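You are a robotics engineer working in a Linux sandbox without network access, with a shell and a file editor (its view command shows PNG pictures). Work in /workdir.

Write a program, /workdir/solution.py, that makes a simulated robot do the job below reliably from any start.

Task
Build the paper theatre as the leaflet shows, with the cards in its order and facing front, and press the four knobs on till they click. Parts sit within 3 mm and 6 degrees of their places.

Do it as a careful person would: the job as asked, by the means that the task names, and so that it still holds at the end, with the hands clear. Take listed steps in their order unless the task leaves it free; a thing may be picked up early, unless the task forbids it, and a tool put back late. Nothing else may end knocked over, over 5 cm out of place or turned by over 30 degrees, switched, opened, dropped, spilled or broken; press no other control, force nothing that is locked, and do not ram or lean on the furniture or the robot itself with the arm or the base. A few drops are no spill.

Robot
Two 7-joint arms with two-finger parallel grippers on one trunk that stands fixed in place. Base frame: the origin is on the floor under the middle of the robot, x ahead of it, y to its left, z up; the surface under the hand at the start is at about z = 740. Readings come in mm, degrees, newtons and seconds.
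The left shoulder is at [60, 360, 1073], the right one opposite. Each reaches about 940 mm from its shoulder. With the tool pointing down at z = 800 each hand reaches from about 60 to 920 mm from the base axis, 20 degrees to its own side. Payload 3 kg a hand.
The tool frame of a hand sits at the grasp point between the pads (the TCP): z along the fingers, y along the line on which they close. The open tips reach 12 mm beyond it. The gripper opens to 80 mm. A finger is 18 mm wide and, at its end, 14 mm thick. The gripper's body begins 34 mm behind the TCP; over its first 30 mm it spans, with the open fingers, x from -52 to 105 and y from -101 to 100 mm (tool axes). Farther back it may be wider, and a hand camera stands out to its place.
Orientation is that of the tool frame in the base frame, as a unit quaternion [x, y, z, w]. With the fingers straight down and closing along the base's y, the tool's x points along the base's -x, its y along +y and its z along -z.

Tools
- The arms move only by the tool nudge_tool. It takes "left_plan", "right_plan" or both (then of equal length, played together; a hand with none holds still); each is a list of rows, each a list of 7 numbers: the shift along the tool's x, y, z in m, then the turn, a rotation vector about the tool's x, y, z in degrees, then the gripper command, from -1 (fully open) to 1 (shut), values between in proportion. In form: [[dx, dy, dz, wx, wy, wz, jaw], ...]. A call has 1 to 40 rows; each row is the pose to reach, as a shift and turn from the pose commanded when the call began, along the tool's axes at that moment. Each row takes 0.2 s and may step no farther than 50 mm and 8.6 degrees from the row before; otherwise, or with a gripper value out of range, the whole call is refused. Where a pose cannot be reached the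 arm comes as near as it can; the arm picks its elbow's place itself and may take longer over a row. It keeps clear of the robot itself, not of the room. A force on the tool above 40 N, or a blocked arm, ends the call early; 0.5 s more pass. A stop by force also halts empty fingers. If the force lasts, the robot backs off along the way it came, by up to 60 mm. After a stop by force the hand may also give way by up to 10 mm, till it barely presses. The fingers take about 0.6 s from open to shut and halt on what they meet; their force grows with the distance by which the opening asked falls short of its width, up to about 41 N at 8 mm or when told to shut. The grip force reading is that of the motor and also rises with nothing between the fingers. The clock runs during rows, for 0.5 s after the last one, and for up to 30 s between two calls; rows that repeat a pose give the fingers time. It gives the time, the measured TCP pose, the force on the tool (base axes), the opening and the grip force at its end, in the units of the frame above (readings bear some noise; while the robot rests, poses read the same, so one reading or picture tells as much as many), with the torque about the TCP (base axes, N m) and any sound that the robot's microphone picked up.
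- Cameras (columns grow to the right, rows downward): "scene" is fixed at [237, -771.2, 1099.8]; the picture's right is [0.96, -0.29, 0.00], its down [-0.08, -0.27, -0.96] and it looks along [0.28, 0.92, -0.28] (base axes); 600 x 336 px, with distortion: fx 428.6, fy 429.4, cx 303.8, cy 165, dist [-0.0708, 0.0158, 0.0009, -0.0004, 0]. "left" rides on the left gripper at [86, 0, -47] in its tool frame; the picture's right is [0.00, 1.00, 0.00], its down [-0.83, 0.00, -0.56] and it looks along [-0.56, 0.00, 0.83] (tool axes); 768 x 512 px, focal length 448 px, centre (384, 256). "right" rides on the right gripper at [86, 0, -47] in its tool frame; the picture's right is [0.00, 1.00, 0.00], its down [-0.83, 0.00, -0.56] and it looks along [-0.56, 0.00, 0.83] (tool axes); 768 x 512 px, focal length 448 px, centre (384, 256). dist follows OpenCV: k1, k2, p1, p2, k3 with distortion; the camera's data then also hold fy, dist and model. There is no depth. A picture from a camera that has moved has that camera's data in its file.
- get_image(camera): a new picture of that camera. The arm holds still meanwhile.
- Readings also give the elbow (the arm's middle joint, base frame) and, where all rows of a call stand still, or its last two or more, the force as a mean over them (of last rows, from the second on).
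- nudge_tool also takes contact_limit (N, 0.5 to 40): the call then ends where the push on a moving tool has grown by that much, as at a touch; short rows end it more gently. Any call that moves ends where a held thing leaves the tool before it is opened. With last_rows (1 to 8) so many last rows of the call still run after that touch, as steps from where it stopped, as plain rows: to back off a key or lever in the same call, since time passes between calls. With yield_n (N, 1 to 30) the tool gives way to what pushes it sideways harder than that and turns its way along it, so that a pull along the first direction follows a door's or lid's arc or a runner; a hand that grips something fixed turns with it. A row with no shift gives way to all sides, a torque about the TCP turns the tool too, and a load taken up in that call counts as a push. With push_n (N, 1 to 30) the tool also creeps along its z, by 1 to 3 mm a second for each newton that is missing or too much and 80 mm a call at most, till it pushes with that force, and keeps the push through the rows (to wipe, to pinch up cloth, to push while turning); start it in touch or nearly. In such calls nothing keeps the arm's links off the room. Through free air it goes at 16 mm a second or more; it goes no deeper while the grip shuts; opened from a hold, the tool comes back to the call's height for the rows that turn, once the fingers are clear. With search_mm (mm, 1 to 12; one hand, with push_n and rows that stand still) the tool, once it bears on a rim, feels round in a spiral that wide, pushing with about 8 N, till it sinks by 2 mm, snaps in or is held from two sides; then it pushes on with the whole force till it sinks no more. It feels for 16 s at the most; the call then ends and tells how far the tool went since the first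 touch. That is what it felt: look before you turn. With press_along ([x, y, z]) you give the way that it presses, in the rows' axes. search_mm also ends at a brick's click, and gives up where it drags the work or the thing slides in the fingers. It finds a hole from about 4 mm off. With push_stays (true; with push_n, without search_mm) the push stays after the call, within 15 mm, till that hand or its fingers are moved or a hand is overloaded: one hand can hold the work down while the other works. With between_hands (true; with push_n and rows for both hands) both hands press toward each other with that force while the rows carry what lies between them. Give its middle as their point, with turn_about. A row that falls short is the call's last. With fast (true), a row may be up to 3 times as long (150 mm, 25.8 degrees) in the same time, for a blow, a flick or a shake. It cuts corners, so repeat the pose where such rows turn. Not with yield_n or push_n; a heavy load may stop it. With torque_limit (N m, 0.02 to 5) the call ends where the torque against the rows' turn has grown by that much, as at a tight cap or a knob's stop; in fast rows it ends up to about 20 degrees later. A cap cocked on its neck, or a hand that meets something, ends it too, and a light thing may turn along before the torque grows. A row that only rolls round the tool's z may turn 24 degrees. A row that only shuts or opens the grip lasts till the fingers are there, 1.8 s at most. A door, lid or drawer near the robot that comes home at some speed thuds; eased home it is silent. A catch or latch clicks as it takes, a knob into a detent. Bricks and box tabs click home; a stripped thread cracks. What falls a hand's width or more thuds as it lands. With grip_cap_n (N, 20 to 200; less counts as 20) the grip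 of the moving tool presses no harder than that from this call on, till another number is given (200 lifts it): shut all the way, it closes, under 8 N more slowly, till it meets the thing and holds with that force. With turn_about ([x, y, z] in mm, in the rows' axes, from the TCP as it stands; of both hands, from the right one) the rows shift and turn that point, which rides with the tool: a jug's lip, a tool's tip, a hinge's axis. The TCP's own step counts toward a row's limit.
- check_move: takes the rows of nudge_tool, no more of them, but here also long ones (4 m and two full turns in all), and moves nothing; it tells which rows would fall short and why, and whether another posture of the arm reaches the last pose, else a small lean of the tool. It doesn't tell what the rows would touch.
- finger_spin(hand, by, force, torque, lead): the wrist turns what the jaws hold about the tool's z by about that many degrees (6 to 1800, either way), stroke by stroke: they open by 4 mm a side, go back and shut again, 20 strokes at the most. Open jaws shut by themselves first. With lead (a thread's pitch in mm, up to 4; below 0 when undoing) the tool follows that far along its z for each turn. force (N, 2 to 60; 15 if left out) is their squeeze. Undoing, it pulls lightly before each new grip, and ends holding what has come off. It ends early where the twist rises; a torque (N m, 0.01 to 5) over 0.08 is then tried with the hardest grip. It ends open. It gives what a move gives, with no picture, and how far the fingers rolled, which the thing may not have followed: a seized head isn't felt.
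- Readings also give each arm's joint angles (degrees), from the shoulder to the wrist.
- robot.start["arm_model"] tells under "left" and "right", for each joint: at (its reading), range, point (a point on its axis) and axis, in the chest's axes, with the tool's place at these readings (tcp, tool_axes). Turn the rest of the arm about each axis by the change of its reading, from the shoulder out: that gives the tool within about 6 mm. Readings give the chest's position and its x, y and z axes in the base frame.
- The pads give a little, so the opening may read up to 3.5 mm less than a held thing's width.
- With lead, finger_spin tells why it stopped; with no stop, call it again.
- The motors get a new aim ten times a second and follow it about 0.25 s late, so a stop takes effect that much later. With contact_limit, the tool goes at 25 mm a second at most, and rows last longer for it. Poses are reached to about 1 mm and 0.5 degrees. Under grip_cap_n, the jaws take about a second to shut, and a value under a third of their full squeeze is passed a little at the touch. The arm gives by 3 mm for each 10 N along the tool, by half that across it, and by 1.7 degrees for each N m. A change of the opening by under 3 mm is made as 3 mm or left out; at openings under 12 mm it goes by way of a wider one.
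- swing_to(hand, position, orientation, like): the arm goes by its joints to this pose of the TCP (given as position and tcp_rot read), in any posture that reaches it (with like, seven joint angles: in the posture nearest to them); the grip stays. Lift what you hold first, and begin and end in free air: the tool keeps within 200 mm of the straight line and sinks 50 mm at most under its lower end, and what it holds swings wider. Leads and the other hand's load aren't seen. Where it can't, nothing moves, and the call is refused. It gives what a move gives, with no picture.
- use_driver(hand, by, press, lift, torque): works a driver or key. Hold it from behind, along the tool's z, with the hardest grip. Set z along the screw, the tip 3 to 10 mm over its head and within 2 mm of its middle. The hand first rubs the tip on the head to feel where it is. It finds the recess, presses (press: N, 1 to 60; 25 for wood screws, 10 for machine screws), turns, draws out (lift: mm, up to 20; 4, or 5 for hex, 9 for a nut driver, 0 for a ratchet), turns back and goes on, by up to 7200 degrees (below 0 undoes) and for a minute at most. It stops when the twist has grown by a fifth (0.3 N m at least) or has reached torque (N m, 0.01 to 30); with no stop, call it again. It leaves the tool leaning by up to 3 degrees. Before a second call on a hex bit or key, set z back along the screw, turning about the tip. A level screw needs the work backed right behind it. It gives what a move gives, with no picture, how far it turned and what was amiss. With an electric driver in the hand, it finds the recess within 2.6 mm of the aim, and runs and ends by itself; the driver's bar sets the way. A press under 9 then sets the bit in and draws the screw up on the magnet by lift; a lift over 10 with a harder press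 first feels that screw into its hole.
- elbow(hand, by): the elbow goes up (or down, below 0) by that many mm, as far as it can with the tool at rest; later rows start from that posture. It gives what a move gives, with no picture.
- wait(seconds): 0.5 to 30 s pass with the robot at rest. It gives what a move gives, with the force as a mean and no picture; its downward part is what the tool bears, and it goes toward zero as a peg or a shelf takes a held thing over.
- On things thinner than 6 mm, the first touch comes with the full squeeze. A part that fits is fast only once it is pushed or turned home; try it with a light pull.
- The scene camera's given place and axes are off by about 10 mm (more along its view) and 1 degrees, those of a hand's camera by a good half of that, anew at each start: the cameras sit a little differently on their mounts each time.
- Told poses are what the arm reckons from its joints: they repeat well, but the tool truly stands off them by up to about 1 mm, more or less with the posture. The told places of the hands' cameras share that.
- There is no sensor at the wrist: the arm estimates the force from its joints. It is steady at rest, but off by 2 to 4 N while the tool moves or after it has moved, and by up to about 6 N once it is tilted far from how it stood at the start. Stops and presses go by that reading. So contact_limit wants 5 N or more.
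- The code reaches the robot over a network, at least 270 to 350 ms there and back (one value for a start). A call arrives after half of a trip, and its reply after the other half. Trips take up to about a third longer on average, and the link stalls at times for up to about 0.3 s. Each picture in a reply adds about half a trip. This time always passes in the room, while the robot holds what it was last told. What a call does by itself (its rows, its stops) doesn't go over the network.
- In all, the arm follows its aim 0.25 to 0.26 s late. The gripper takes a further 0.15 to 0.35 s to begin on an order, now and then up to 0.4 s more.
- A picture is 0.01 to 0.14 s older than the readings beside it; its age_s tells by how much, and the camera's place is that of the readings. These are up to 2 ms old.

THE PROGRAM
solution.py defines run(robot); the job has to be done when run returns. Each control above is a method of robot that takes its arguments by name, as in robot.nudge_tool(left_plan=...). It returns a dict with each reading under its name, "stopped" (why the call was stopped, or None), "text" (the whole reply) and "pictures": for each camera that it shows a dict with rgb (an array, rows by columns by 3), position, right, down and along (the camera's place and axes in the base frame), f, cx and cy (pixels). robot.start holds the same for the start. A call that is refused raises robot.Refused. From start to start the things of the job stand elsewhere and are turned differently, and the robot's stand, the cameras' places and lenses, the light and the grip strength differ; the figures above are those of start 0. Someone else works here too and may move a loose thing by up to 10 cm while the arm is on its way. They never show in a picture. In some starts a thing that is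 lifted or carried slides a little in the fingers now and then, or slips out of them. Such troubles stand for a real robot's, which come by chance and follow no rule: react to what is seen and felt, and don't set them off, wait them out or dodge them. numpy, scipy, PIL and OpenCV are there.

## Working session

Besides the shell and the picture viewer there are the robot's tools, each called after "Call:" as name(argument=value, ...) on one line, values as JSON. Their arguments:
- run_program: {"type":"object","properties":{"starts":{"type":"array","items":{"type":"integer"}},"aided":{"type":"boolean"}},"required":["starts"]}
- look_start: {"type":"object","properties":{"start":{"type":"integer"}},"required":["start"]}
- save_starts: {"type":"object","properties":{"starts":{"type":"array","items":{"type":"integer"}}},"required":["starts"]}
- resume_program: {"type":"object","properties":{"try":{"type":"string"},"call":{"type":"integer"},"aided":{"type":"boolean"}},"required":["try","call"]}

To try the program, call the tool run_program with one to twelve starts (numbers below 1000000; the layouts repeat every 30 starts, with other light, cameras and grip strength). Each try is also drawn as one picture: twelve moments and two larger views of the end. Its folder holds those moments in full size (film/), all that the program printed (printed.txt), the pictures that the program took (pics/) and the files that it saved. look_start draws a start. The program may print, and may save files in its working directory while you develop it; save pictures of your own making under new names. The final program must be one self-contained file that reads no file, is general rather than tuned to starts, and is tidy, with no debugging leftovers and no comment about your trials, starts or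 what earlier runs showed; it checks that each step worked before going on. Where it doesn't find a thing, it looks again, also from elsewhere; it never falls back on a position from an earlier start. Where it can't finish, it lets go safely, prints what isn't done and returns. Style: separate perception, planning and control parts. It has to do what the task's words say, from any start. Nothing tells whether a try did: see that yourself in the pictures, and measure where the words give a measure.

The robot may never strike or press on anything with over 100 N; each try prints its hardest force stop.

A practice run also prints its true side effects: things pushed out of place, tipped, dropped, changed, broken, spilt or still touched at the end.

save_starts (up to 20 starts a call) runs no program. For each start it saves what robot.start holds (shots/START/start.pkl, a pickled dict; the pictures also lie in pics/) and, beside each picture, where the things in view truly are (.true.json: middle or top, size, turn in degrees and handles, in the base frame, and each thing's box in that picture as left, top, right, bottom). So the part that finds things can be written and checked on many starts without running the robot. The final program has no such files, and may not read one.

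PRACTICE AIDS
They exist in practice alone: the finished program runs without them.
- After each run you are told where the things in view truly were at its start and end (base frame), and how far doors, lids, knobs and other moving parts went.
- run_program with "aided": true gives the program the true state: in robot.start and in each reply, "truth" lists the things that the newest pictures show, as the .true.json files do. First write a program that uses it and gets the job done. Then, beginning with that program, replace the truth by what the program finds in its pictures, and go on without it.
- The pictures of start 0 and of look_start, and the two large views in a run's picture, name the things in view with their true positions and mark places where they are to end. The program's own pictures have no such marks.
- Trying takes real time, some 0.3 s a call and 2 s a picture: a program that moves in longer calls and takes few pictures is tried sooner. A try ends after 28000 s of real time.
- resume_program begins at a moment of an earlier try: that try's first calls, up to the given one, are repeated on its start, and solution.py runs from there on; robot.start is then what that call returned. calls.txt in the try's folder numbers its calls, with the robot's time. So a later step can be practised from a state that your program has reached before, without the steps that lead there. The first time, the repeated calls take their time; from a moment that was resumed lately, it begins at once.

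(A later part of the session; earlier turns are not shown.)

```bash
cd /workdir; cat src/10_geometry.py src/20_kit.py
```

```text
"""Builds the paper theatre with two arms and their hand cameras.

The file has five parts: the kit (shapes and places), perception, planning, control and the job itself.
Lengths are in mm, angles in degrees, and a pose is a 4 x 4 matrix.
"""
import collections
import contextlib
import functools
import itertools
import operator

import cv2
import numpy as np
from scipy.linalg import block_diag
from scipy.optimize import least_squares, linear_sum_assignment
from scipy.spatial import ConvexHull, KDTree
from scipy.spatial.transform import Rotation

# ======================================================================================================================
# Poses
# ======================================================================================================================


def pose(shift=(0, 0, 0), turn=(0, 0, 0)):
    """The pose with this origin and this rotation vector."""
    matrix = np.eye(4)
    matrix[:3, :3] = cv2.Rodrigues(np.radians(np.asarray(turn, float)))[0]
    matrix[:3, 3] = shift
    return matrix


def upright(x, y, z, yaw=0.0):
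    return pose((x, y, z), (0, 0, yaw))


def raised(matrix, height):
    return pose((0, 0, height)) @ matrix


def inverse(matrix):
    result = np.eye(4)
    result[:3, :3] = matrix[:3, :3].T
    result[:3, 3] = -matrix[:3, :3].T @ matrix[:3, 3]
    return result


def apply(matrix, points):
    return np.asarray(points, float) @ matrix[:3, :3].T + matrix[:3, 3]


def about(point, turn):
    """The pose that turns things about a point."""
    return pose(point, turn) @ pose(np.negative(point))


def offset(first, second):
    """Shift and rotation vector that lead from the first pose to the second, in the axes of the first."""
    step = inverse(first) @ second
    return np.concatenate([step[:3, 3], Rotation.from_matrix(step[:3, :3]).as_rotvec(degrees=True)])


def between(first, second, share):
    step = share * offset(first, second)
    return first @ pose(step[:3], step[3:])


def yaw_of(matrix):
    return float(np.degrees(np.arctan2(matrix[1, 0], matrix[0, 0])))


def levelled(matrix, height):
    return upright(*matrix[:2, 3], height, yaw_of(matrix))


def wrap(angle):
    return (angle + 180) % 360 - 180


def length(vector):
    return np.linalg.norm(vector, axis=-1)


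def unit(vector):
    vector = np.asarray(vector, float)
    return vector / np.maximum(length(vector), 1e-12)[..., None]


# ======================================================================================================================
# The kit: shapes of the parts and their places
# ======================================================================================================================

TABLE = 740.0
SIGNS = (-1, 1)
FLAT, SMALL = ("figure", "wall", "card"), ("figure", "knob")
TIP = 12.0                          # how far the fingers reach beyond the tool's origin
FLOOR = 18.0                        # top of the stage's plate
TAB = 8.0                           # how deep a figure sits in the plate
FOOT = 10.0                         # how deep a wall sits in it
WALL_LEAN = 2.8                     # a wall that nothing holds leans this far towards its ribs
WALL_TOP = FLOOR - FOOT + 112.0
ROOF_TOP = WALL_TOP + 8.0
POST_TOP = 138.0
BOX_MIDDLE = 16.0                   # walls, cards and roof lie this far behind the middle of the plate
POSTS = [(77.7 * i, BOX_MIDDLE + 42.0 * j) for j in (1, -1) for i in SIGNS]
GROOVES = [45.0 - 15.0 * i for i in range(7)]
SLOTS = [(-52.0, -62.0), (0.0, -62.0), (52.0, -62.0)]
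WALL_X = 70.5

# As the leaflet shows them: the figures from left to right and the cards from back to front, with their colours.
FIGURE_COLOURS = {"tree": [(35, 90, 45), (35, 90, 45), (60, 125, 55)],
                  "house": [(170, 135, 35), (170, 135, 35), (150, 50, 30)],
                  "boat": [(35, 50, 115), (200, 190, 175), (200, 190, 175)]}
CARD_COLOURS = {"sky": (240, 150, 40), "cloud": (225, 220, 210), "mountain": (125, 85, 170), "hill": (70, 120, 190),
                "lake": (55, 160, 160), "meadow": (115, 170, 55), "curtain": (200, 60, 55)}
# Where these colours are: rows of points (distances from the middle, height) and the depth of the face.
PAINT = {"figure": (FIGURE_COLOURS, [((5, 7, 9), 13), ((2, 3, 4), 23), ((2, 3), 31)], 2.2),
         "card": (CARD_COLOURS, [((10, 20, 30, 40, 50, 60), 95)], 1.4)}
LIGHT_WOOD, DARK_WOOD, GREY = (213, 163, 102), (131, 95, 72), 185
# The colours of all things, each at its height on the thing.
COATS = dict(
    stage={0: LIGHT_WOOD}, wall={0: LIGHT_WOOD}, roof={4: LIGHT_WOOD, 13: (215, 75, 65)}, knob={0: (213, 163, 40)},
    **dict.fromkeys(("card rack", "wall stand", "knob strip", "figure stand"), {0: DARK_WOOD}),
    **{name: {0: colour} for name, colour in CARD_COLOURS.items()},
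    **{name: dict(zip((13, 23, 31), colours)) for name, colours in FIGURE_COLOURS.items()})
FIGURE_PROFILES = {"tree": [(11, 8), (11, 11), (15, 15.7), (0, 50)],
                   "house": [(14, 8), (14, 27), (16, 27), (0, 42)],
                   "boat": [(11, 8), (17, 17), (14, 17), (0, 46)]}


class Shape:
    """A rigid shape: the edges that show in pictures, the convex solids that hide things, and its colour from above."""

    def __init__(self, tone=None):
        self.edges = []             # start, end, direction of the darker side (zero where unknown)
        self.rods = []              # upright cylinders: x, y, radius, bottom, top
        self.caps = []              # rounded tops of rods on the z axis: flat radius, height of the rim, rounding
        self.solids = []            # half spaces: outward normals, distances
        self.corners = []
        self.patches = []           # points of the top face, which has the given tone
        self.tone = tone
        self.bevel = 0.0            # how far the edges may show off their lines

    def line(self, start, end, dark=(0, 0, 0)):
        self.edges.append((start, end, dark))

    def ring(self, points, hole=False, trim=0.0):
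        points = np.array(points, float)
        for start, end in zip(points, np.roll(points, -1, axis=0)):
            cut = trim * unit(end - start)
            self.line(start + cut, end - cut, hole * unit(points.mean(axis=0) - (start + end) / 2))

    def rectangle(self, x, y, z, half_x, half_y, **style):
        self.ring([(x + i * half_x, y + j * half_y, z) for i, j in ((-1, -1), (1, -1), (1, 1), (-1, 1))], **style)

    def circle(self, x, y, z, radius, **style):
        self.ring([(x + radius * np.cos(a), y + radius * np.sin(a), z) for a in np.arange(16) * np.pi / 8], **style)

    def solid(self, corners):
        planes = np.unique(ConvexHull(corners).equations.round(6), axis=0)
        self.solids.append((planes[:, :3], -planes[:, 3]))
        self.corners.extend(corners)

    def box(self, xs, ys, zs):
        self.solid(list(itertools.product(xs, ys, zs)))

    def rod(self, x, y, radius, bottom, top, rounding):
        self.rods.append((x, y, radius, bottom, top - rounding))
        levels = ((radius, bottom), (radius, top - rounding), (radius - rounding, top))
        self.solid([(x + r * np.cos(a), y + r * np.sin(a), z) for a in np.arange(8) * np.pi / 4 for r, z in levels])

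    def bounds(self):
        return np.min(self.corners, axis=0), np.max(self.corners, axis=0)

    def middle(self):
        return np.mean(self.bounds, axis=0)

    def contains(self, points):
        return np.any([np.all(points @ normals.T <= distances, axis=1) for normals, distances in self.solids], axis=0)

    def hull(self):
        low, high = self.bounds
        return np.vstack([np.eye(3), -np.eye(3)]), np.concatenate([high, -low])

    def cloud(self):
        """Points along all edges and rods, for judging distances."""
        lines = [edge[:2] for edge in self.edges]
        lines += [((x + i * r, y + j * r, low), (x + i * r, y + j * r, high + 2))
                  for x, y, r, low, high in self.rods for i, j in ((1, 0), (-1, 0), (0, 1), (0, -1))]
        return np.vstack([self.corners] + [np.linspace(a, b, 2 + int(length(np.subtract(b, a)) / 4))
                                           for a, b in lines])


def slab_shape(half_x, half_y, height, tone="dark"):
    shape = Shape(tone)
    shape.bevel = 0.55
    shape.rectangle(0, 0, height, half_x, half_y, trim=3.0)
    shape.box((-half_x, half_x), (-half_y, half_y), (0, height))
    shape.patches = [(x, y, height) for x in np.linspace(5 - half_x, half_x - 5, 2 + int(half_x / 14))
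                     for y in np.linspace(5 - half_y, half_y - 5, 2 + int(half_y / 14))]
    return shape


def stage_shape():
    """The front of the stage is towards its -y."""
    shape = slab_shape(90, 80, FLOOR, "light")
    for x, y in SLOTS:
        shape.rectangle(x, y, FLOOR, 8.2, 2.15, hole=True)
    for side in SIGNS:
        shape.rectangle(side * WALL_X, BOX_MIDDLE, FLOOR, 4.15, 54.25, hole=True)
    for x, y in POSTS:
        shape.rod(x, y, 2.45, FLOOR, POST_TOP, 1.5)
    return shape


def post_tip_shape(height):
    shape = Shape()
    shape.rod(0, 0, 2.45, 0, height, 1.5)
    return shape


def flat_shape(half_outline, thickness):
    """Flat parts stand on their origin, with x along the foot and y through the faces."""
    shape = Shape()
    outline = half_outline + [(-x, z) for x, z in half_outline[::-1] if x]
    faces = (-thickness / 2, thickness / 2)
    for y in faces:
        shape.ring([(x, y, z) for x, z in outline])
    for x, z in outline:
        shape.line(*[(x, y, z) for y in faces])
    for low, high in zip(half_outline, half_outline[1:]):
        if high[1] > low[1]:
            shape.solid([(i * x, y, z) for x, z in (low, high) for i in SIGNS for y in faces])
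    return shape


def figure_shape(profile):
    return flat_shape([(6.8, 0), (8, 1.2), (8, TAB)] + profile, 4.1)


def card_shape():
    return flat_shape([(62.5, 0), (65.5, 5), (65.5, 100)], 2.4)


def wall_shape():
    """The ribs are on the -y side, and they taper at the top."""
    shape = flat_shape([(52, 0), (54, 2), (54, 112)], 8)
    borders = [54.0] + [groove + i * 1.4 for groove in GROOVES for i in (1, -1)] + [-54.0]
    for high, low in zip(borders[::2], borders[1::2]):
        profile = [(low, FOOT), (low, 108), (low + 1.4, 112), (high - 1.4, 112), (high, 108), (high, FOOT)]
        shape.ring([(x, -9, z) for x, z in profile])
        for x, z in profile:
            if z != 108:
                shape.line((x, -9, z), (x, -4, z))
        shape.solid([(x, y, z) for x, z in profile for y in (-9, -3.5)])
    return shape


def roof_shape():
    shape = Shape("light")
    shape.rectangle(0, 0, 8, 90, 60, trim=3.0)
    shape.box((-90, 90), (-13, 13), (0, 8))
    for side in SIGNS:
        shape.rectangle(0, side * 32, 8, 58, 19)
        shape.box((side * 58, side * 90), (-60, 60), (0, 8))
        shape.box((-90, 90), (side * 51, side * 60), (0, 8))
        shape.patches += [(side * x, y, 8) for x in (64, 85) for y in range(-54, 55, 18)]
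        shape.patches += [(x, side * 55.5, 8) for x in range(-45, 46, 18)]
    for x, y in POSTS:
        shape.circle(x, y - BOX_MIDDLE, 8, 3.0, hole=True)
    crest = [(-45, 8), (-45, 18), (-20, 36), (0, 40), (20, 36), (45, 18), (45, 8)]
    for y in (-7, 7):
        shape.ring([(x, y, z) for x, z in crest])
    for x in (-45, 45):
        shape.line((x, -7, 8), (x, 7, 8))
    shape.solid([(x, y, z) for x, z in crest for y in (-7, 7)])
    return shape


def knob_shape():
    shape = Shape()
    shape.rod(0, 0, 8.5, 0, 18, 4)
    shape.caps.append((3, 12.5, 5.5))
    shape.circle(0, 0, 0, 8.55)
    return shape


def leaflet_shape():
    """The leaflet leans back from its lower edge, which runs along x. Only its bulk matters, so it is drawn wide."""
    shape = Shape()
    for z in range(0, 270, 12):
        shape.line((-320, 0.57 * z, z), (320, 0.57 * z, z))
    shape.solid([(x, y, z) for x in (-320, 320) for y, z in ((0, 0), (150, 0), (150, 264))])
    return shape


def hand_boxes(opening):
    """The hand in its tool frame, as ranges of x, y and z: body, plug box, camera, its bracket, wrist and fingers."""
    boxes = [((-21, 21), (-102, 101), (-112, -34)), ((-53, -21), (-18, 18), (-82, -41)),
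             ((72, 106), (-17, 17), (-78, -40)), ((21, 80), (-8, 8), (-95, -60)), ((-32, 32), (-40, 40), (-112, -64)),
             ((-46, 46), (-46, 46), (-260, -96))]
    for side in SIGNS:
        for half_x, inner, outer, zs in ((9.2, 0, 14.5, (-6, TIP)), (10, 6, 20, (-15, -6)), (11, 10, 27, (-34, -15))):
            boxes.append(((-half_x, half_x), sorted(side * (opening / 2 + y) for y in (inner, outer)), zs))
    return np.array(boxes, float)


@functools.cache
def hand_corners(opening):
    return np.array([list(itertools.product(*box)) for box in hand_boxes(opening)])


@functools.cache
def hand_cloud(opening):
    """Points all over the hand, and a little beyond it."""
    grids = [itertools.product(*[np.linspace(low - 2, high + 2, 2 + int((high - low) / 14)) for low, high in box])
             for box in hand_boxes(opening)]
    return np.array(list(itertools.chain(*grids)))


class Thing:
    """A shape at a pose. The pose is kept relative to whatever carries the thing: a stand, the stage or a hand."""

    def __init__(self, kind, shape, local=None, parent=None, name=None):
        self.kind, self.name, self.shape, self.parent = kind, name or kind, shape, parent
        self.local = self.seat = np.eye(4) if local is None else local
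        self.home = parent

    @property
    def pose(self):
        return self.local if self.parent is None else self.parent.pose @ self.local

    def carries(self, thing):
        return thing is not None and (thing is self or self.carries(thing.parent))

    def footprint(self, place, margin):
        """The corners of what the thing would cover of the table at a place."""
        low, high = self.shape.bounds
        (x0, y0, _), (x1, y1, _) = low - margin, high + margin
        return apply(place, [(x0, y0, 0), (x1, y0, 0), (x1, y1, 0), (x0, y1, 0)])[:, :2].astype(np.float32)

    def attach(self, parent):
        """Lets another carrier take the thing along, from where it is."""
        self.local = self.pose if parent is None else inverse(parent.pose) @ self.pose
        self.parent = parent


# The stands: half length, half width and height; half the size of a slot; the parts in a new kit, and their places.
Stand = collections.namedtuple("Stand", "size slot part shape places")
STANDS = {"card rack": Stand((75, 144.9, 16.8), (66.75, 1.4), "card", card_shape(),
                             [(0, 42 * i, 5) for i in range(-3, 4)]),
          "wall stand": Stand((75, 62.5, 14.6), (4.2, 54.8), "wall", wall_shape(),
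                              [(40 * i, 0, 5, -90 * i) for i in SIGNS]),
          "knob strip": Stand((89.8, 15.8, 9.2), None, "knob", knob_shape(),
                              [(45 * i - 67.5, 0, 10) for i in range(4)]),
          "figure stand": Stand((80.1, 20, 13.7), (8.75, 2.15), "figure", figure_shape(FIGURE_PROFILES["boat"]),
                                [(55 * i, 0, 6) for i in (-1, 0, 1)])}


def stocked(kind):
    """A thing that stands on the table, followed by the parts that it holds in a new kit."""
    if kind not in STANDS:
        return [Thing(kind, stage_shape() if kind == "stage" else roof_shape())]
    size, _, part, shape, places = STANDS[kind]
    stand = Thing(kind, slab_shape(*size))
    return [stand] + [Thing(part, shape, upright(*place), stand) for place in places]
```

```bash
cd /workdir; cat src/40_scene.py src/45_search.py
```

```text
Match = collections.namedtuple("Match", "merit share pose")


def best_match(matches):
    """The best of the matches, where the earlier ones win a near tie."""
    return functools.reduce(lambda best, match: match if match.merit > best.merit + 0.5 else best, matches)


class Scene:
    """All that is known about the things on the table and in the hands."""

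    BASES = ("stage", "roof", *STANDS)
    PLAY = {"figure": (0.15, 0.15, 0.1, 1.0, 0.05, 0.6), "wall": (0.15, 0.15, 0.1, 1.0, 0.05, 0.1),
            "card": (0.4, 0.2, 0.1, 1.0, 0.05, 0.15), "knob": (0.3, 0.3, 0.5, 0.5, 0.5, 0.1),
            "roof": (0.4, 0.4, 0.3, 0.1, 0.1, 0.3)}
    LEANS = {"card": (-2, 2, 0, -3.6, 3.6, -1, 1), "wall": (WALL_LEAN, 0, WALL_LEAN / 2)}
    HELD = (0.7, 0.35, 0.7, 0.4, 0.3, 0.04)
    SURE = 0.78                     # a thing is surely at a place where this share of its edges shows

    def __init__(self):
        self.things = []
        self.lost = []
        self.leaflet = None
        self.field = None           # corners of the part of the table that the kit takes up

    def __getitem__(self, name):
        return next(thing for thing in self.things if thing.name == name)

    def missing(self):
        return [kind for kind in self.BASES if all(thing.kind != kind for thing in self.things)]

    def bases(self):
        return [thing for thing in self.things if thing.parent is None]

    def parts_of(self, base):
        return [thing for thing in self.things if thing.parent is base]

    def sight_stage(self, view):
        """The stage's pose in a camera that is not calibrated yet, or None where the view does not show it well."""
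        stage = stocked("stage")[0]
        known = "stage" not in self.missing()
        for fresh in (False, True)[not known:]:
            places = [place for _, place in sweep([view], top_features([stage]), *WORKSPACE, range(0, 360, 3), 3)] \
                if fresh else [self["stage"].pose]
            guesses = [pose(nearer * unit(view.pose[:3, 3] - place[:3, 3]) + (x, y, 0)) @ place
                       for x, y in ((0, 0), (7, 0), (-7, 0), (0, 7), (0, -7))[:1 if fresh else 5]
                       for nearer in (0, -10, 10, -20, 20) for place in places]
            if best_fit(view, [stage], stage, guesses, ANY_POSE, 10, enough=0.88) >= 0.85:
                if not known:
                    self.things.append(stage)
                seen = inverse(view.pose) @ stage.pose
                whole = tally(view, [stage], [stage])[1] > 110
                self["stage"].local = levelled(stage.pose, TABLE)
                return seen if whole else None
        return None

    def discover(self, kind, views):
        """Looks all over the table for a thing that is not known yet."""
        def trials():
            for _, place in sweep(views, top_features(family), *WORKSPACE, range(-180, 0, 3), 8):
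                family[0].local = place
                worth = [Trace(view, family[0], self.things).weights.sum() * unit(view.pose[:3, 3] - place[:3, 3])[2] ** 0.5
                         for view in views]
                yield from [(views[index], place) for index in np.argsort(worth)[:-3:-1]]

        family = stocked(kind)
        self.things += family
        if not self._settle(family[0], trials(), 0.66):
            self.forget(family[0])

    def stake_out(self, views):
        """Notes where the kit stands, and finds the leaflet behind the stage by its long edge on the table."""
        for base in self.bases():
            base.seat = base.pose
        corners = np.vstack([base.footprint(base.pose, 12) for base in self.bases()])
        self.field = corners.min(axis=0), corners.max(axis=0)
        clues = (("edge", 0, 1.0), ("paper", 6, 1.0), ("paper", -6, -1.0), ("bare", -8, 0.5), ("bare", -20, 0.5))
        features = [(x, y, 0, kind, 0, weight) for x in range(-200, 201, 10) for kind, y, weight in clues]
        place = sweep(views, features, self["stage"].pose[:2, 3] + (190, 0), (100, 200), np.arange(-105, -75, 0.5), 1)[0][1]
        self.leaflet = Thing("leaflet", leaflet_shape(), place)
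        log("KIT", {b.name[:5]: (*b.pose[:2, 3].round(1).tolist(), round(yaw_of(b.pose), 1)) for b in self.bases() + [self.leaflet]})  # DEV

    def forget(self, base):
        self.things = [thing for thing in self.things if not base.carries(thing)]

    def lose(self, part):
        """A part is loose from now on. Its pose only tells where it was last."""
        part.attach(None)
        self.forget(part)
        self.lost = [part] + [other for other in self.lost if other is not part]

    def regain(self, part):
        self.lost.remove(part)
        self.things.append(part)

    def _agreement(self, view, base):
        """How well the view has the expected edges of a thing and its parts. Those of the thing count more."""
        found, expected = 3 * tally(view, self.things, [base]) + tally(view, self.things, self.parts_of(base))
        return Match(found - 0.5 * expected, found / (expected + 6), base.local)

    def _align(self, view, base):
        """Fits a thing from near its place: first by what is firm about it, then by the parts that may lean."""
        family = [base] + self.parts_of(base)
        firm = [thing for thing in family if thing.kind not in self.LEANS]
        fit([view], self.things, {base: ON_TABLE}, 10, traced=firm)
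        found, expected = tally(view, self.things, firm)
        if found < 0.55 * expected - 2:
            return Match(0.0, 0.0, base.local)
        for part in family[1:]:
            self.focus(view, part)
        fit([view], self.things, {base: ON_TABLE}, 4)
        return self._agreement(view, base)

    def _settle(self, base, trials, least_share, least_merit=0.0):
        """Aligns a thing from one place after another, and keeps the best result. Tells whether any is good enough."""
        family = [base] + self.parts_of(base)
        best = before = [thing.local for thing in family]
        for view, place in trials:
            if all(length(place[:2, 3] - other.pose[:2, 3]) > 40 for other in self.bases() if other is not base):
                for thing, local in zip(family, [place] + before[1:]):
                    thing.local = local
                merit, share, _ = self._align(view, base)
                log("   try", base.name, place[:2, 3], round(yaw_of(place)), round(share, 2), level=2)  # DEV
                if share > least_share and merit > least_merit:
                    best, least_share = [thing.local for thing in family], share
                if least_share > self.SURE:
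                    break
        for thing, local in zip(family, best):
            thing.local = local
        return best is not before

    def follow(self, view, base):
        """Brings a thing on the table up to date with a view. Tells whether the view shows it."""
        def trials():
            yield view, known
            features = top_features([base] + self.parts_of(base), view)
            for _, place in sweep([view], features, known[:2, 3], (130, 130), yaw_of(known) + np.arange(-36, 37, 2), 6):
                yield view, place

        known = base.local = levelled(base.local, TABLE)
        fit([view], self.things, {base: ON_TABLE}, 8)
        merit, share, _ = self._agreement(view, base)
        log("   follow", base.name, round(share, 2), offset(known, base.local), level=1)  # DEV
        passable = share > (0.5 if length(offset(known, base.local)) < 3 else 0.62)
        if share > self.SURE or self._settle(base, trials(), max(0.62, share + 0.02), merit) or passable:
            log("      then", round(self._agreement(view, base).share, 2), offset(known, base.local), level=1 + (share > self.SURE))  # DEV
            return True
        base.local = known
        return False

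    def refresh(self, views):
        """Brings all things that the views show well up to date. A falling part may have knocked them."""
        for base in self.bases():
            view = max(views, key=lambda view: tally(view, self.things, [base])[0])
            if view.shows(apply(base.pose, base.shape.patches), []).all() and self.follow(view, base):
                for part in self.parts_of(base):
                    self.focus(view, part, (-7, -3) * (base.kind == "wall stand"))

    def strays(self, view, but):
        """The things on the table that the view should show well, but does not show at their places."""
        tallies = {base: tally(view, self.things, [base]) for base in self.bases() if base is not but}
        log("   others", {b.name: (t[0] / (t[1] + 1e-9) * np.array([1, 0]) + (0, t[1])).round(2).tolist() for b, t in tallies.items() if t[1] > 25 and t[0] < 0.6 * t[1]}, level=2)  # DEV
        return [base for base, (found, expected) in tallies.items() if found < 0.5 * expected - 15]

    def focus(self, view, part, more_leans=()):
        """Fits a part closely in the place where it stands, whichever way it leans. Returns its support."""
        if Trace(view, part, self.things).weights.sum() < 5:
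            return 0.0
        leans = self.LEANS.get(part.kind, (0,)) + more_leans
        guesses = [part.local] + [part.seat @ pose(turn=(lean, 0, 0)) for lean in leans]
        return best_fit(view, self.things, part, guesses, 2 * np.array(self.PLAY[part.kind]), 4, enough=0.85)

    def is_seated(self, view, part):
        share = self.focus(view, part)
        error = offset(part.seat, part.local)
        log("   VERIFY", part.name, round(share, 2), error)  # DEV
        return share > 0.55 and length(error[:3]) < 3 and length(error[3:]) < 6

    def walls(self):
        return [part for part in self.parts_of(self["stage"]) if part.kind == "wall"]

    def gauge_walls(self, view):
        """Finds how the walls on the stage lean."""
        shares = [self.focus(view, wall) for wall in self.walls()]
        log("   walls", np.array(shares), [offset(w.seat, w.local)[3].round(1) for w in self.walls()])  # DEV
        fit([view], self.things, {self["stage"]: ON_TABLE}, 4)

    def find_in_hand(self, view, pads):
        """Fits a held part closely. It may lean between the fingers, or have slid. Tells whether the view shows it."""
        def settle(guess, slack=self.HELD, radius=6):
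            pads.local = guess
            fit([view], self.things, {pads: slack}, radius)
            found, expected = tally(view, self.things, [part])
            return Match(found - 0.5 * expected, found / (expected + 2), pads.local)

        def closely(seat):
            leans = (0, -0.7, 0.7, -1.4, 1.4) if part.kind in self.LEANS else (0,)
            return best_match(settle(seat @ pose(turn=(lean, 0, 0))) for lean in leans)

        part, before = self.parts_of(pads)[0], pads.local
        held = closely(pads.seat)
        down = unit(-view.hand[2, :3] * (1, 0, 1))
        turns = (0, -4, 4, -9, 9, -15, 15) if held.share < 0.7 and part.kind not in ("figure", "knob") else (0,)
        seat = best_match(settle(pose(slip * down) @ pads.seat @ pose(turn=(0, turn, 0)), (2, 0.35, 2, 0.4, len(turns) / 2, 0.04), 10)
                          for slip in range(0, 25, 3) for turn in turns).pose
        slid = closely(seat)
        log("   in hand", np.array(held[:2]), offset(pose(), held.pose), "| alt", np.array(slid[:2]), offset(pads.seat, seat)[[0, 2, 4]])  # DEV
        if length(offset(held.pose, slid.pose)) > 1.5 and slid.merit > max(held.merit, 0) * 1.15 + 2.5:
            log("   SLID", part.name, offset(pads.seat, seat))  # DEV
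            held, pads.seat = slid, seat
        pads.local = held.pose if held.share > 0.4 else before
        return held.share > 0.4

    def name_parts(self, view, stand):
        """Tells the cards or the figures apart by the colours of their faces. Returns whether all look as they should."""
        parts = self.parts_of(stand)
        palette, rows, half = PAINT[parts[0].kind]
        colours = []
        for part in parts:
            self.focus(view, part)
            face = half * np.sign(apply(inverse(part.pose), view.pose[:3, 3])[1])
            for xs, z in rows:
                points = apply(part.pose, [(side * x, face, z) for x in xs for side in SIGNS])
                seen = view.shows(points, self.things)
                if not seen.any():
                    return False
                colours.append(np.median(view.colours(points)[seen], axis=0))
        wanted = unit(np.reshape(list(palette.values()), (1, len(parts), -1, 3)))
        misfit = length(unit(colours).reshape(len(parts), 1, -1, 3) - wanted).mean(axis=2)
        match = linear_sum_assignment(misfit)
        log("   colours", (100 * unit(colours)).round().astype(int).tolist(), misfit[match], level=1)  # DEV
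        for part, index in zip(parts, match[1]):
            part.name = list(palette)[index]
            if part.kind == "figure":
                part.shape = figure_shape(FIGURE_PROFILES[part.name])
        return misfit[match].max() < 0.3

    def vacate(self, part):
        """A part leaves its stand, whose empty slot shows from now on."""
        stand = STANDS.get(part.parent and part.parent.kind)
        if stand and stand.slot:
            part.parent.shape.rectangle(*part.seat[:2, 3], stand.size[2], *stand.slot, hole=True)

    def obstacles(self, *left_out):
        return np.vstack([apply(thing.pose, thing.shape.cloud)
                          for thing in self.things + [self.leaflet] if thing not in left_out])

    def floor(self, points):
        """The height of the table, or of the slab of a thing on it, below each point."""
        heights = np.zeros(len(points))
        for base in self.bases():
            inside = np.all(abs(apply(inverse(base.pose), points)[:, :2]) < base.shape.bounds[1][:2], axis=1)
            heights[inside] = base.shape.patches[0][2]
        return TABLE + heights

    def on_field(self, points, margin):
        """Which of the points are in front of the leaflet and within a margin of where the kit stands."""
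        near = np.all((points[:, :2] > self.field[0] - margin) & (points[:, :2] < self.field[1] + margin), axis=1)
        return near & (apply(inverse(self.leaflet.pose), points)[:, 1] < 0.57 * (points[:, 2] - TABLE))

    def has_room(self, base, place):
        """Whether a thing could stand at this place without touching the others."""
        corners = base.footprint(place, 4)
        field = np.minimum(self.field[0], base.footprint(base.pose, 6).min(axis=0)), \
            np.maximum(self.field[1], base.footprint(base.pose, 6).max(axis=0))
        return np.all((corners >= field[0]) & (corners <= field[1])) and not any(
            cv2.intersectConvexConvex(corners, other.footprint(other.pose, 4))[0] > 0
            for other in self.bases() + [self.leaflet] if other is not base)

    @contextlib.contextmanager
    def supposing(self, base, place):
        before, base.local = base.local, place
        yield
        base.local = before

    def headroom(self):
        """The height above which the hands and their loads pass over everything on the table."""
        standing = [thing for thing in self.things if thing.parent is None or thing.parent in self.things]
        tops = [apply(thing.pose, thing.shape.corners)[:, 2].max() for thing in standing]
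        return max(tops + [TABLE + POST_TOP]) + 20




def render(view, things, stride=4):
    """For a coarse grid of a view's pixels: the depth of the nearest thing, and its index (-1 where there is none)."""
    pixels = np.stack(np.meshgrid(*[np.arange((stride - 1) / 2, size, stride) for size in view.size]), axis=-1)
    rays = 2000 * np.insert((pixels - view.centre) / view.focal, 2, 1, axis=-1).reshape(-1, 3)
    nearest, owner = np.ones(len(rays)), np.full(len(rays), -1)
    for index, thing in enumerate(things):
        camera = inverse(thing.pose) @ view.pose
        local = rays @ camera[:3, :3].T
        hit = np.flatnonzero(pierce(camera[:3, 3], local, *thing.shape.hull))
        depth = np.min([entry(camera[:3, 3], local[hit], *solid) for solid in thing.shape.solids], axis=0)
        owner[hit[depth < nearest[hit]]] = index
        nearest[hit] = np.minimum(nearest[hit], depth)
    return 2000 * nearest.reshape(pixels.shape[:2]), owner.reshape(pixels.shape[:2])


def colour_gap(view, rgb, colours):
    """How far pixels are from the nearest of these colours, in any usual light."""
    shades = [shade * (np.array(colour) + gloss).clip(0) * view.grey / GREY
              for colour in colours for gloss in (-12, 0, 15, 30) for shade in np.arange(0.3, 1.8, 0.04)]
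    return KDTree(np.minimum(shades, 255) / view.grey).query(rgb / view.grey)[0] / (0.2 + length(rgb / view.grey))


class Stains:
    """Where a view has the colours of a part (up to 1), and where it rather has those of other things (down to -1)."""

    def __init__(self, view, part, things):
        self.view = view
        self.depth, owner = render(view, things + [view.fingers], stride=2)
        rgb = cv2.resize(view.rgb, owner.shape[::-1], interpolation=cv2.INTER_AREA)
        relative = rgb / view.grey
        others = length(relative - relative.mean(axis=2, keepdims=True).clip(0, 1.08)) / (0.2 + length(relative))
        windows = [DARK_WOOD, LIGHT_WOOD] + [COATS[thing.name][0] for thing in things if thing.kind == "card"]
        for index, thing in enumerate(things + [view.fingers]):
            mask = owner == index
            if thing.kind == "card":
                others[mask] = np.minimum(others[mask], colour_gap(view, rgb[mask], windows))
            elif thing.name in COATS:
                others[mask] = np.minimum(others[mask] + 0.05, colour_gap(view, rgb[mask], COATS[thing.name].values()))
            else:
                others[mask] = 0
        others = np.clip(others - 0.03, 0, 0.12)
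        gaps = np.array([colour_gap(view, rgb, [colour]) for colour in COATS[part.name].values()]).clip(0.03) - 0.03
        self.sharp = self.maps = np.clip(2 * (others - gaps) / (others + gaps + 0.03), -1, 1)

    def soften(self, pixels, strictness):
        """Spreads the stains by some pixels, and lets other colours count for less."""
        spread = [4 * np.sqrt(cv2.GaussianBlur(sharp.clip(0), (0, 0), pixels / 2)) - 1 for sharp in self.sharp]
        self.maps = np.maximum(self.sharp, spread if pixels > 3 else -1).clip(-strictness, 1)

    def at(self, points, coats):
        """The values at the points, each for its colour. Nothing speaks against points that cannot show."""
        cells = np.round(self.view.project(points) / 2 - 0.25).astype(int)
        x, y = np.moveaxis(np.clip(cells, 0, self.view.size // 2 - 1), -1, 0)
        hidden = (points - self.view.pose[:3, 3]) @ self.view.pose[:3, 2] > self.depth[y, x] + 3
        return np.maximum(self.maps[coats, y, x], hidden - 1.0) * ((x == cells[..., 0]) & (y == cells[..., 1]))

    def rays(self, count, random):
        """Rays through random pixels that have the part's colours. Small patches get more than their share."""
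        _, patches, stats, _ = cv2.connectedComponentsWithStats((self.sharp[0] > 0.3).astype(np.uint8))
        weights = ((patches > 0) / np.sqrt(stats[patches, cv2.CC_STAT_AREA] + 10) + 1e-6).ravel()
        y, x = np.unravel_index(random.choice(weights.size, count, p=weights / weights.sum()), patches.shape)
        local = np.insert((2 * np.column_stack([x, y]) + 0.5 - self.view.centre) / self.view.focal, 2, 1, axis=1)
        return local @ self.view.pose[:3, :3].T


class Search:
    """Finds a part that may lie any way round: roughly by its colours in several views, and then by its edges."""

    def __init__(self, scene, part, views):
        self.scene, self.part, self.views = scene, part, views
        self.before = part.pose
        self.stains = [Stains(view, part, scene.things + [scene.leaflet]) for view in views]
        self.random = np.random.default_rng(0)
        shape = part.shape
        self.corners = np.array(shape.corners)[ConvexHull(shape.corners).vertices] - shape.middle
        spokes = self.random.permutation(shape.cloud[shape.cloud[:, 2] >= TAB * (part.kind == "figure")] - shape.middle)
        self.face = np.ptp(spokes[:, 1]) / 2 * (part.kind in FLAT)      # flat parts are probed on the nearer face
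        spokes[:, 1] *= part.kind not in FLAT
        inner = spokes - unit(spokes) * self.random.uniform(2, 6, (len(spokes), 1))
        inner = inner[shape.contains(inner + shape.middle)][:48]
        outer = spokes + unit(spokes) * 5
        outer = outer[~shape.contains(outer + shape.middle)][:24]
        self.points, self.inner = np.vstack([inner, outer]), len(inner)
        self.coats = abs(self.points[:, 2:] + shape.middle[2] - list(COATS[part.name])).argmin(axis=1)
        self.weights = 0.05 + np.ptp(unit(list(COATS[part.name].values())), axis=1)[self.coats[:self.inner]]

    def likeness(self, middles, turns):
        """How well the views' colours suit the part with its middle at these points, turned in these ways."""
        points = self.points @ turns.transpose(0, 2, 1) + middles[:, None]
        faces = 1 / np.ptp(self.corners, axis=0)
        total = 0.0
        for stains in self.stains:
            facing = unit(stains.view.pose[:3, 3] - middles)[:, None] @ turns
            values = stains.at(points + self.face * np.sign(facing[..., 1:2]) * turns[:, None, :, 1], self.coats)
            contrast = np.average(values[:, :self.inner], 1, self.weights) - values[:, self.inner:].clip(0).mean(1) / 2
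            total += contrast * np.sqrt(length(facing[:, 0] * faces / faces.max()))
        way = length((middles - apply(self.before, self.part.shape.middle))[:, :2])
        return total / len(self.stains) - ~self.scene.on_field(middles, 70) - way / 4000

    def throws(self, stains, count):
        """Random ways in which the part may rest on the table or on a thing, where a view has its colours."""
        random = self.random
        leans = random.normal(0, 22, (count, 2)) * random.integers(2, size=(count, 1))
        sides = Rotation.create_group("O")[random.integers(24, size=count)]
        turns = (Rotation.from_euler("xyz", np.column_stack([leans, random.uniform(0, 90, count)]), True) * sides).as_matrix()
        toppled = Rotation.from_euler("xyz", random.normal(0, (50, 5, 12), (count, 3)), True).as_matrix()
        turns[::2] = self.before[:3, :3] @ toppled[::2]
        floors = [TABLE] * 3 + [apply(thing.pose, thing.shape.patches[0])[2] for thing in self.scene.things if thing.shape.patches]
        spokes = (turns @ random.choice(self.points[:self.inner][self.coats[:self.inner] == 0], count)[..., None])[..., 0]
        heights = random.choice(floors, count) - (turns[:, 2] @ self.corners.T).min(axis=1) + spokes[:, 2]
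        camera, rays = stains.view.pose[:3, 3], stains.rays(count, random)
        return camera + rays * ((heights - camera[2]) / np.minimum(rays[:, 2], -0.01))[:, None] - spokes, turns

    def soften(self, spread):
        for stains in self.stains:
            stains.soften(spread * length(self.corners).mean(), min(1, 0.025 / spread))

    def guesses(self, count):
        """The best few different poses by colour. Each of many good throws is bettered by random steps."""
        middles, turns = map(np.concatenate, zip(*[self.throws(stains, 3000) for stains in self.stains]))
        self.soften(0.2)
        best = np.argsort(-self.likeness(middles, turns))[:100]
        middles, turns, tries = middles[best], turns[best], 16
        for spread in np.geomspace(0.2, 0.02, 24):
            self.soften(spread)
            steps = self.random.normal(0, spread, (len(best), tries, 6)) * np.linspace(0, 1, tries)[:, None]
            turns = Rotation.from_rotvec(1.5 * steps[..., 3:].reshape(-1, 3)).as_matrix() @ turns.repeat(tries, axis=0)
            middles = middles.repeat(tries, axis=0) + steps[..., :3].reshape(-1, 3) * length(self.corners).mean()
            middles[:, 2] = np.maximum(middles[:, 2], TABLE - (turns[:, 2] @ self.corners.T).min(axis=1))
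            best = self.likeness(middles, turns).reshape(-1, tries).argmax(axis=1) + tries * np.arange(len(best))
            middles, turns = middles[best], turns[best]
        chosen = []
        for index in np.argsort(-self.likeness(middles, turns)):
            guess = pose(middles[index]) @ block_diag(turns[index], 1)
            if len(chosen) < count and all(length(offset(other, guess) / (1, 1, 1, 3, 3, 3)) > 7 for other in chosen):
                chosen.append(guess)
        return [guess @ pose(-self.part.shape.middle) for guess in chosen]

    def settle(self, guess):
        """Fits the part by its edges. It speaks against a pose if it cuts into things, or is turned far from before."""
        part, world = self.part, self.scene.things + [self.part]
        part.local = guess
        for radius in (8, 4):
            fit(self.views, world, {part: (4, 4, 4, 8, 8, 8)}, radius)
        found, expected = sum(tally(view, world, [part]) for view in self.views)
        likeness = self.likeness(apply(part.local, [part.shape.middle]), part.local[None, :3, :3])[0]
        sunk = max(0.0, TABLE - 1.5 - apply(part.local, part.shape.corners)[:, 2].min())
        inner = apply(part.local, self.points[:self.inner] + part.shape.middle)
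        cut = sum(thing.shape.contains(apply(inverse(thing.pose), inner)).mean() for thing in self.scene.things if thing.parent)
        turned = length(offset(self.before, part.local)[3:]) / 180 * (part.kind != "knob")
        merit = (found - 0.5 * expected) / len(self.views) + 30 * (likeness - cut) - sunk
        log("      guess", apply(part.local, part.shape.middle), part.local[2, :3], part.local[:2, 2], np.array([merit, found / (expected + 2), likeness, cut, turned]), level=2)  # DEV
        share = found / (expected + 10) if likeness > -0.15 and cut < 0.3 else 0.0
        return Match(merit - turned * (30 if part.kind == "card" else 1), share, part.local)

    def grounded(self, place):
        """Takes small errors out of a pose: a small part that is nearly level is level, and rests on what is below."""
        shape = self.part.shape
        if self.part.kind == "knob":
            place = place @ upright(0, 0, 0, np.degrees(np.arctan2(place[2, 1], place[2, 0])))
        axis = max((sign * axis for axis in place[:3, :3].T for sign in SIGNS), key=operator.itemgetter(2))
        if self.part.kind in SMALL and axis[2] > np.cos(np.radians(6)):
            place = about(apply(place, shape.middle), np.degrees(np.cross(axis, (0, 0, 1)))) @ place
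        corners = apply(place, shape.corners)
        gap = min(corners[:, 2].min() - self.scene.floor(corners), key=abs)
        return raised(place, -gap * (abs(gap) < 2.5))

    def run(self, places):
        """Leaves the part at its likeliest pose, be it one of these places. Returns the share of its edges that show."""
        best = max(map(self.settle, self.guesses(10) + places), key=lambda match: match.merit)
        middle = self.part.shape.middle
        twins = [best.pose @ about(middle, (0, 0, flip)) @ about(middle, (0, roll, 0))
                 for flip in (0, 90 if self.part.kind == "knob" else 180) for roll in (0, 90, 180, 270)]
        best = max(map(self.settle, twins), key=lambda match: match.merit)
        self.part.local = self.grounded(best.pose)
        log("   LOCATED", self.part.name, apply(best.pose, middle), "up", best.pose[2, :3], "top towards", best.pose[:2, 2], np.array(best[:2]))  # DEV
        return best.share
```

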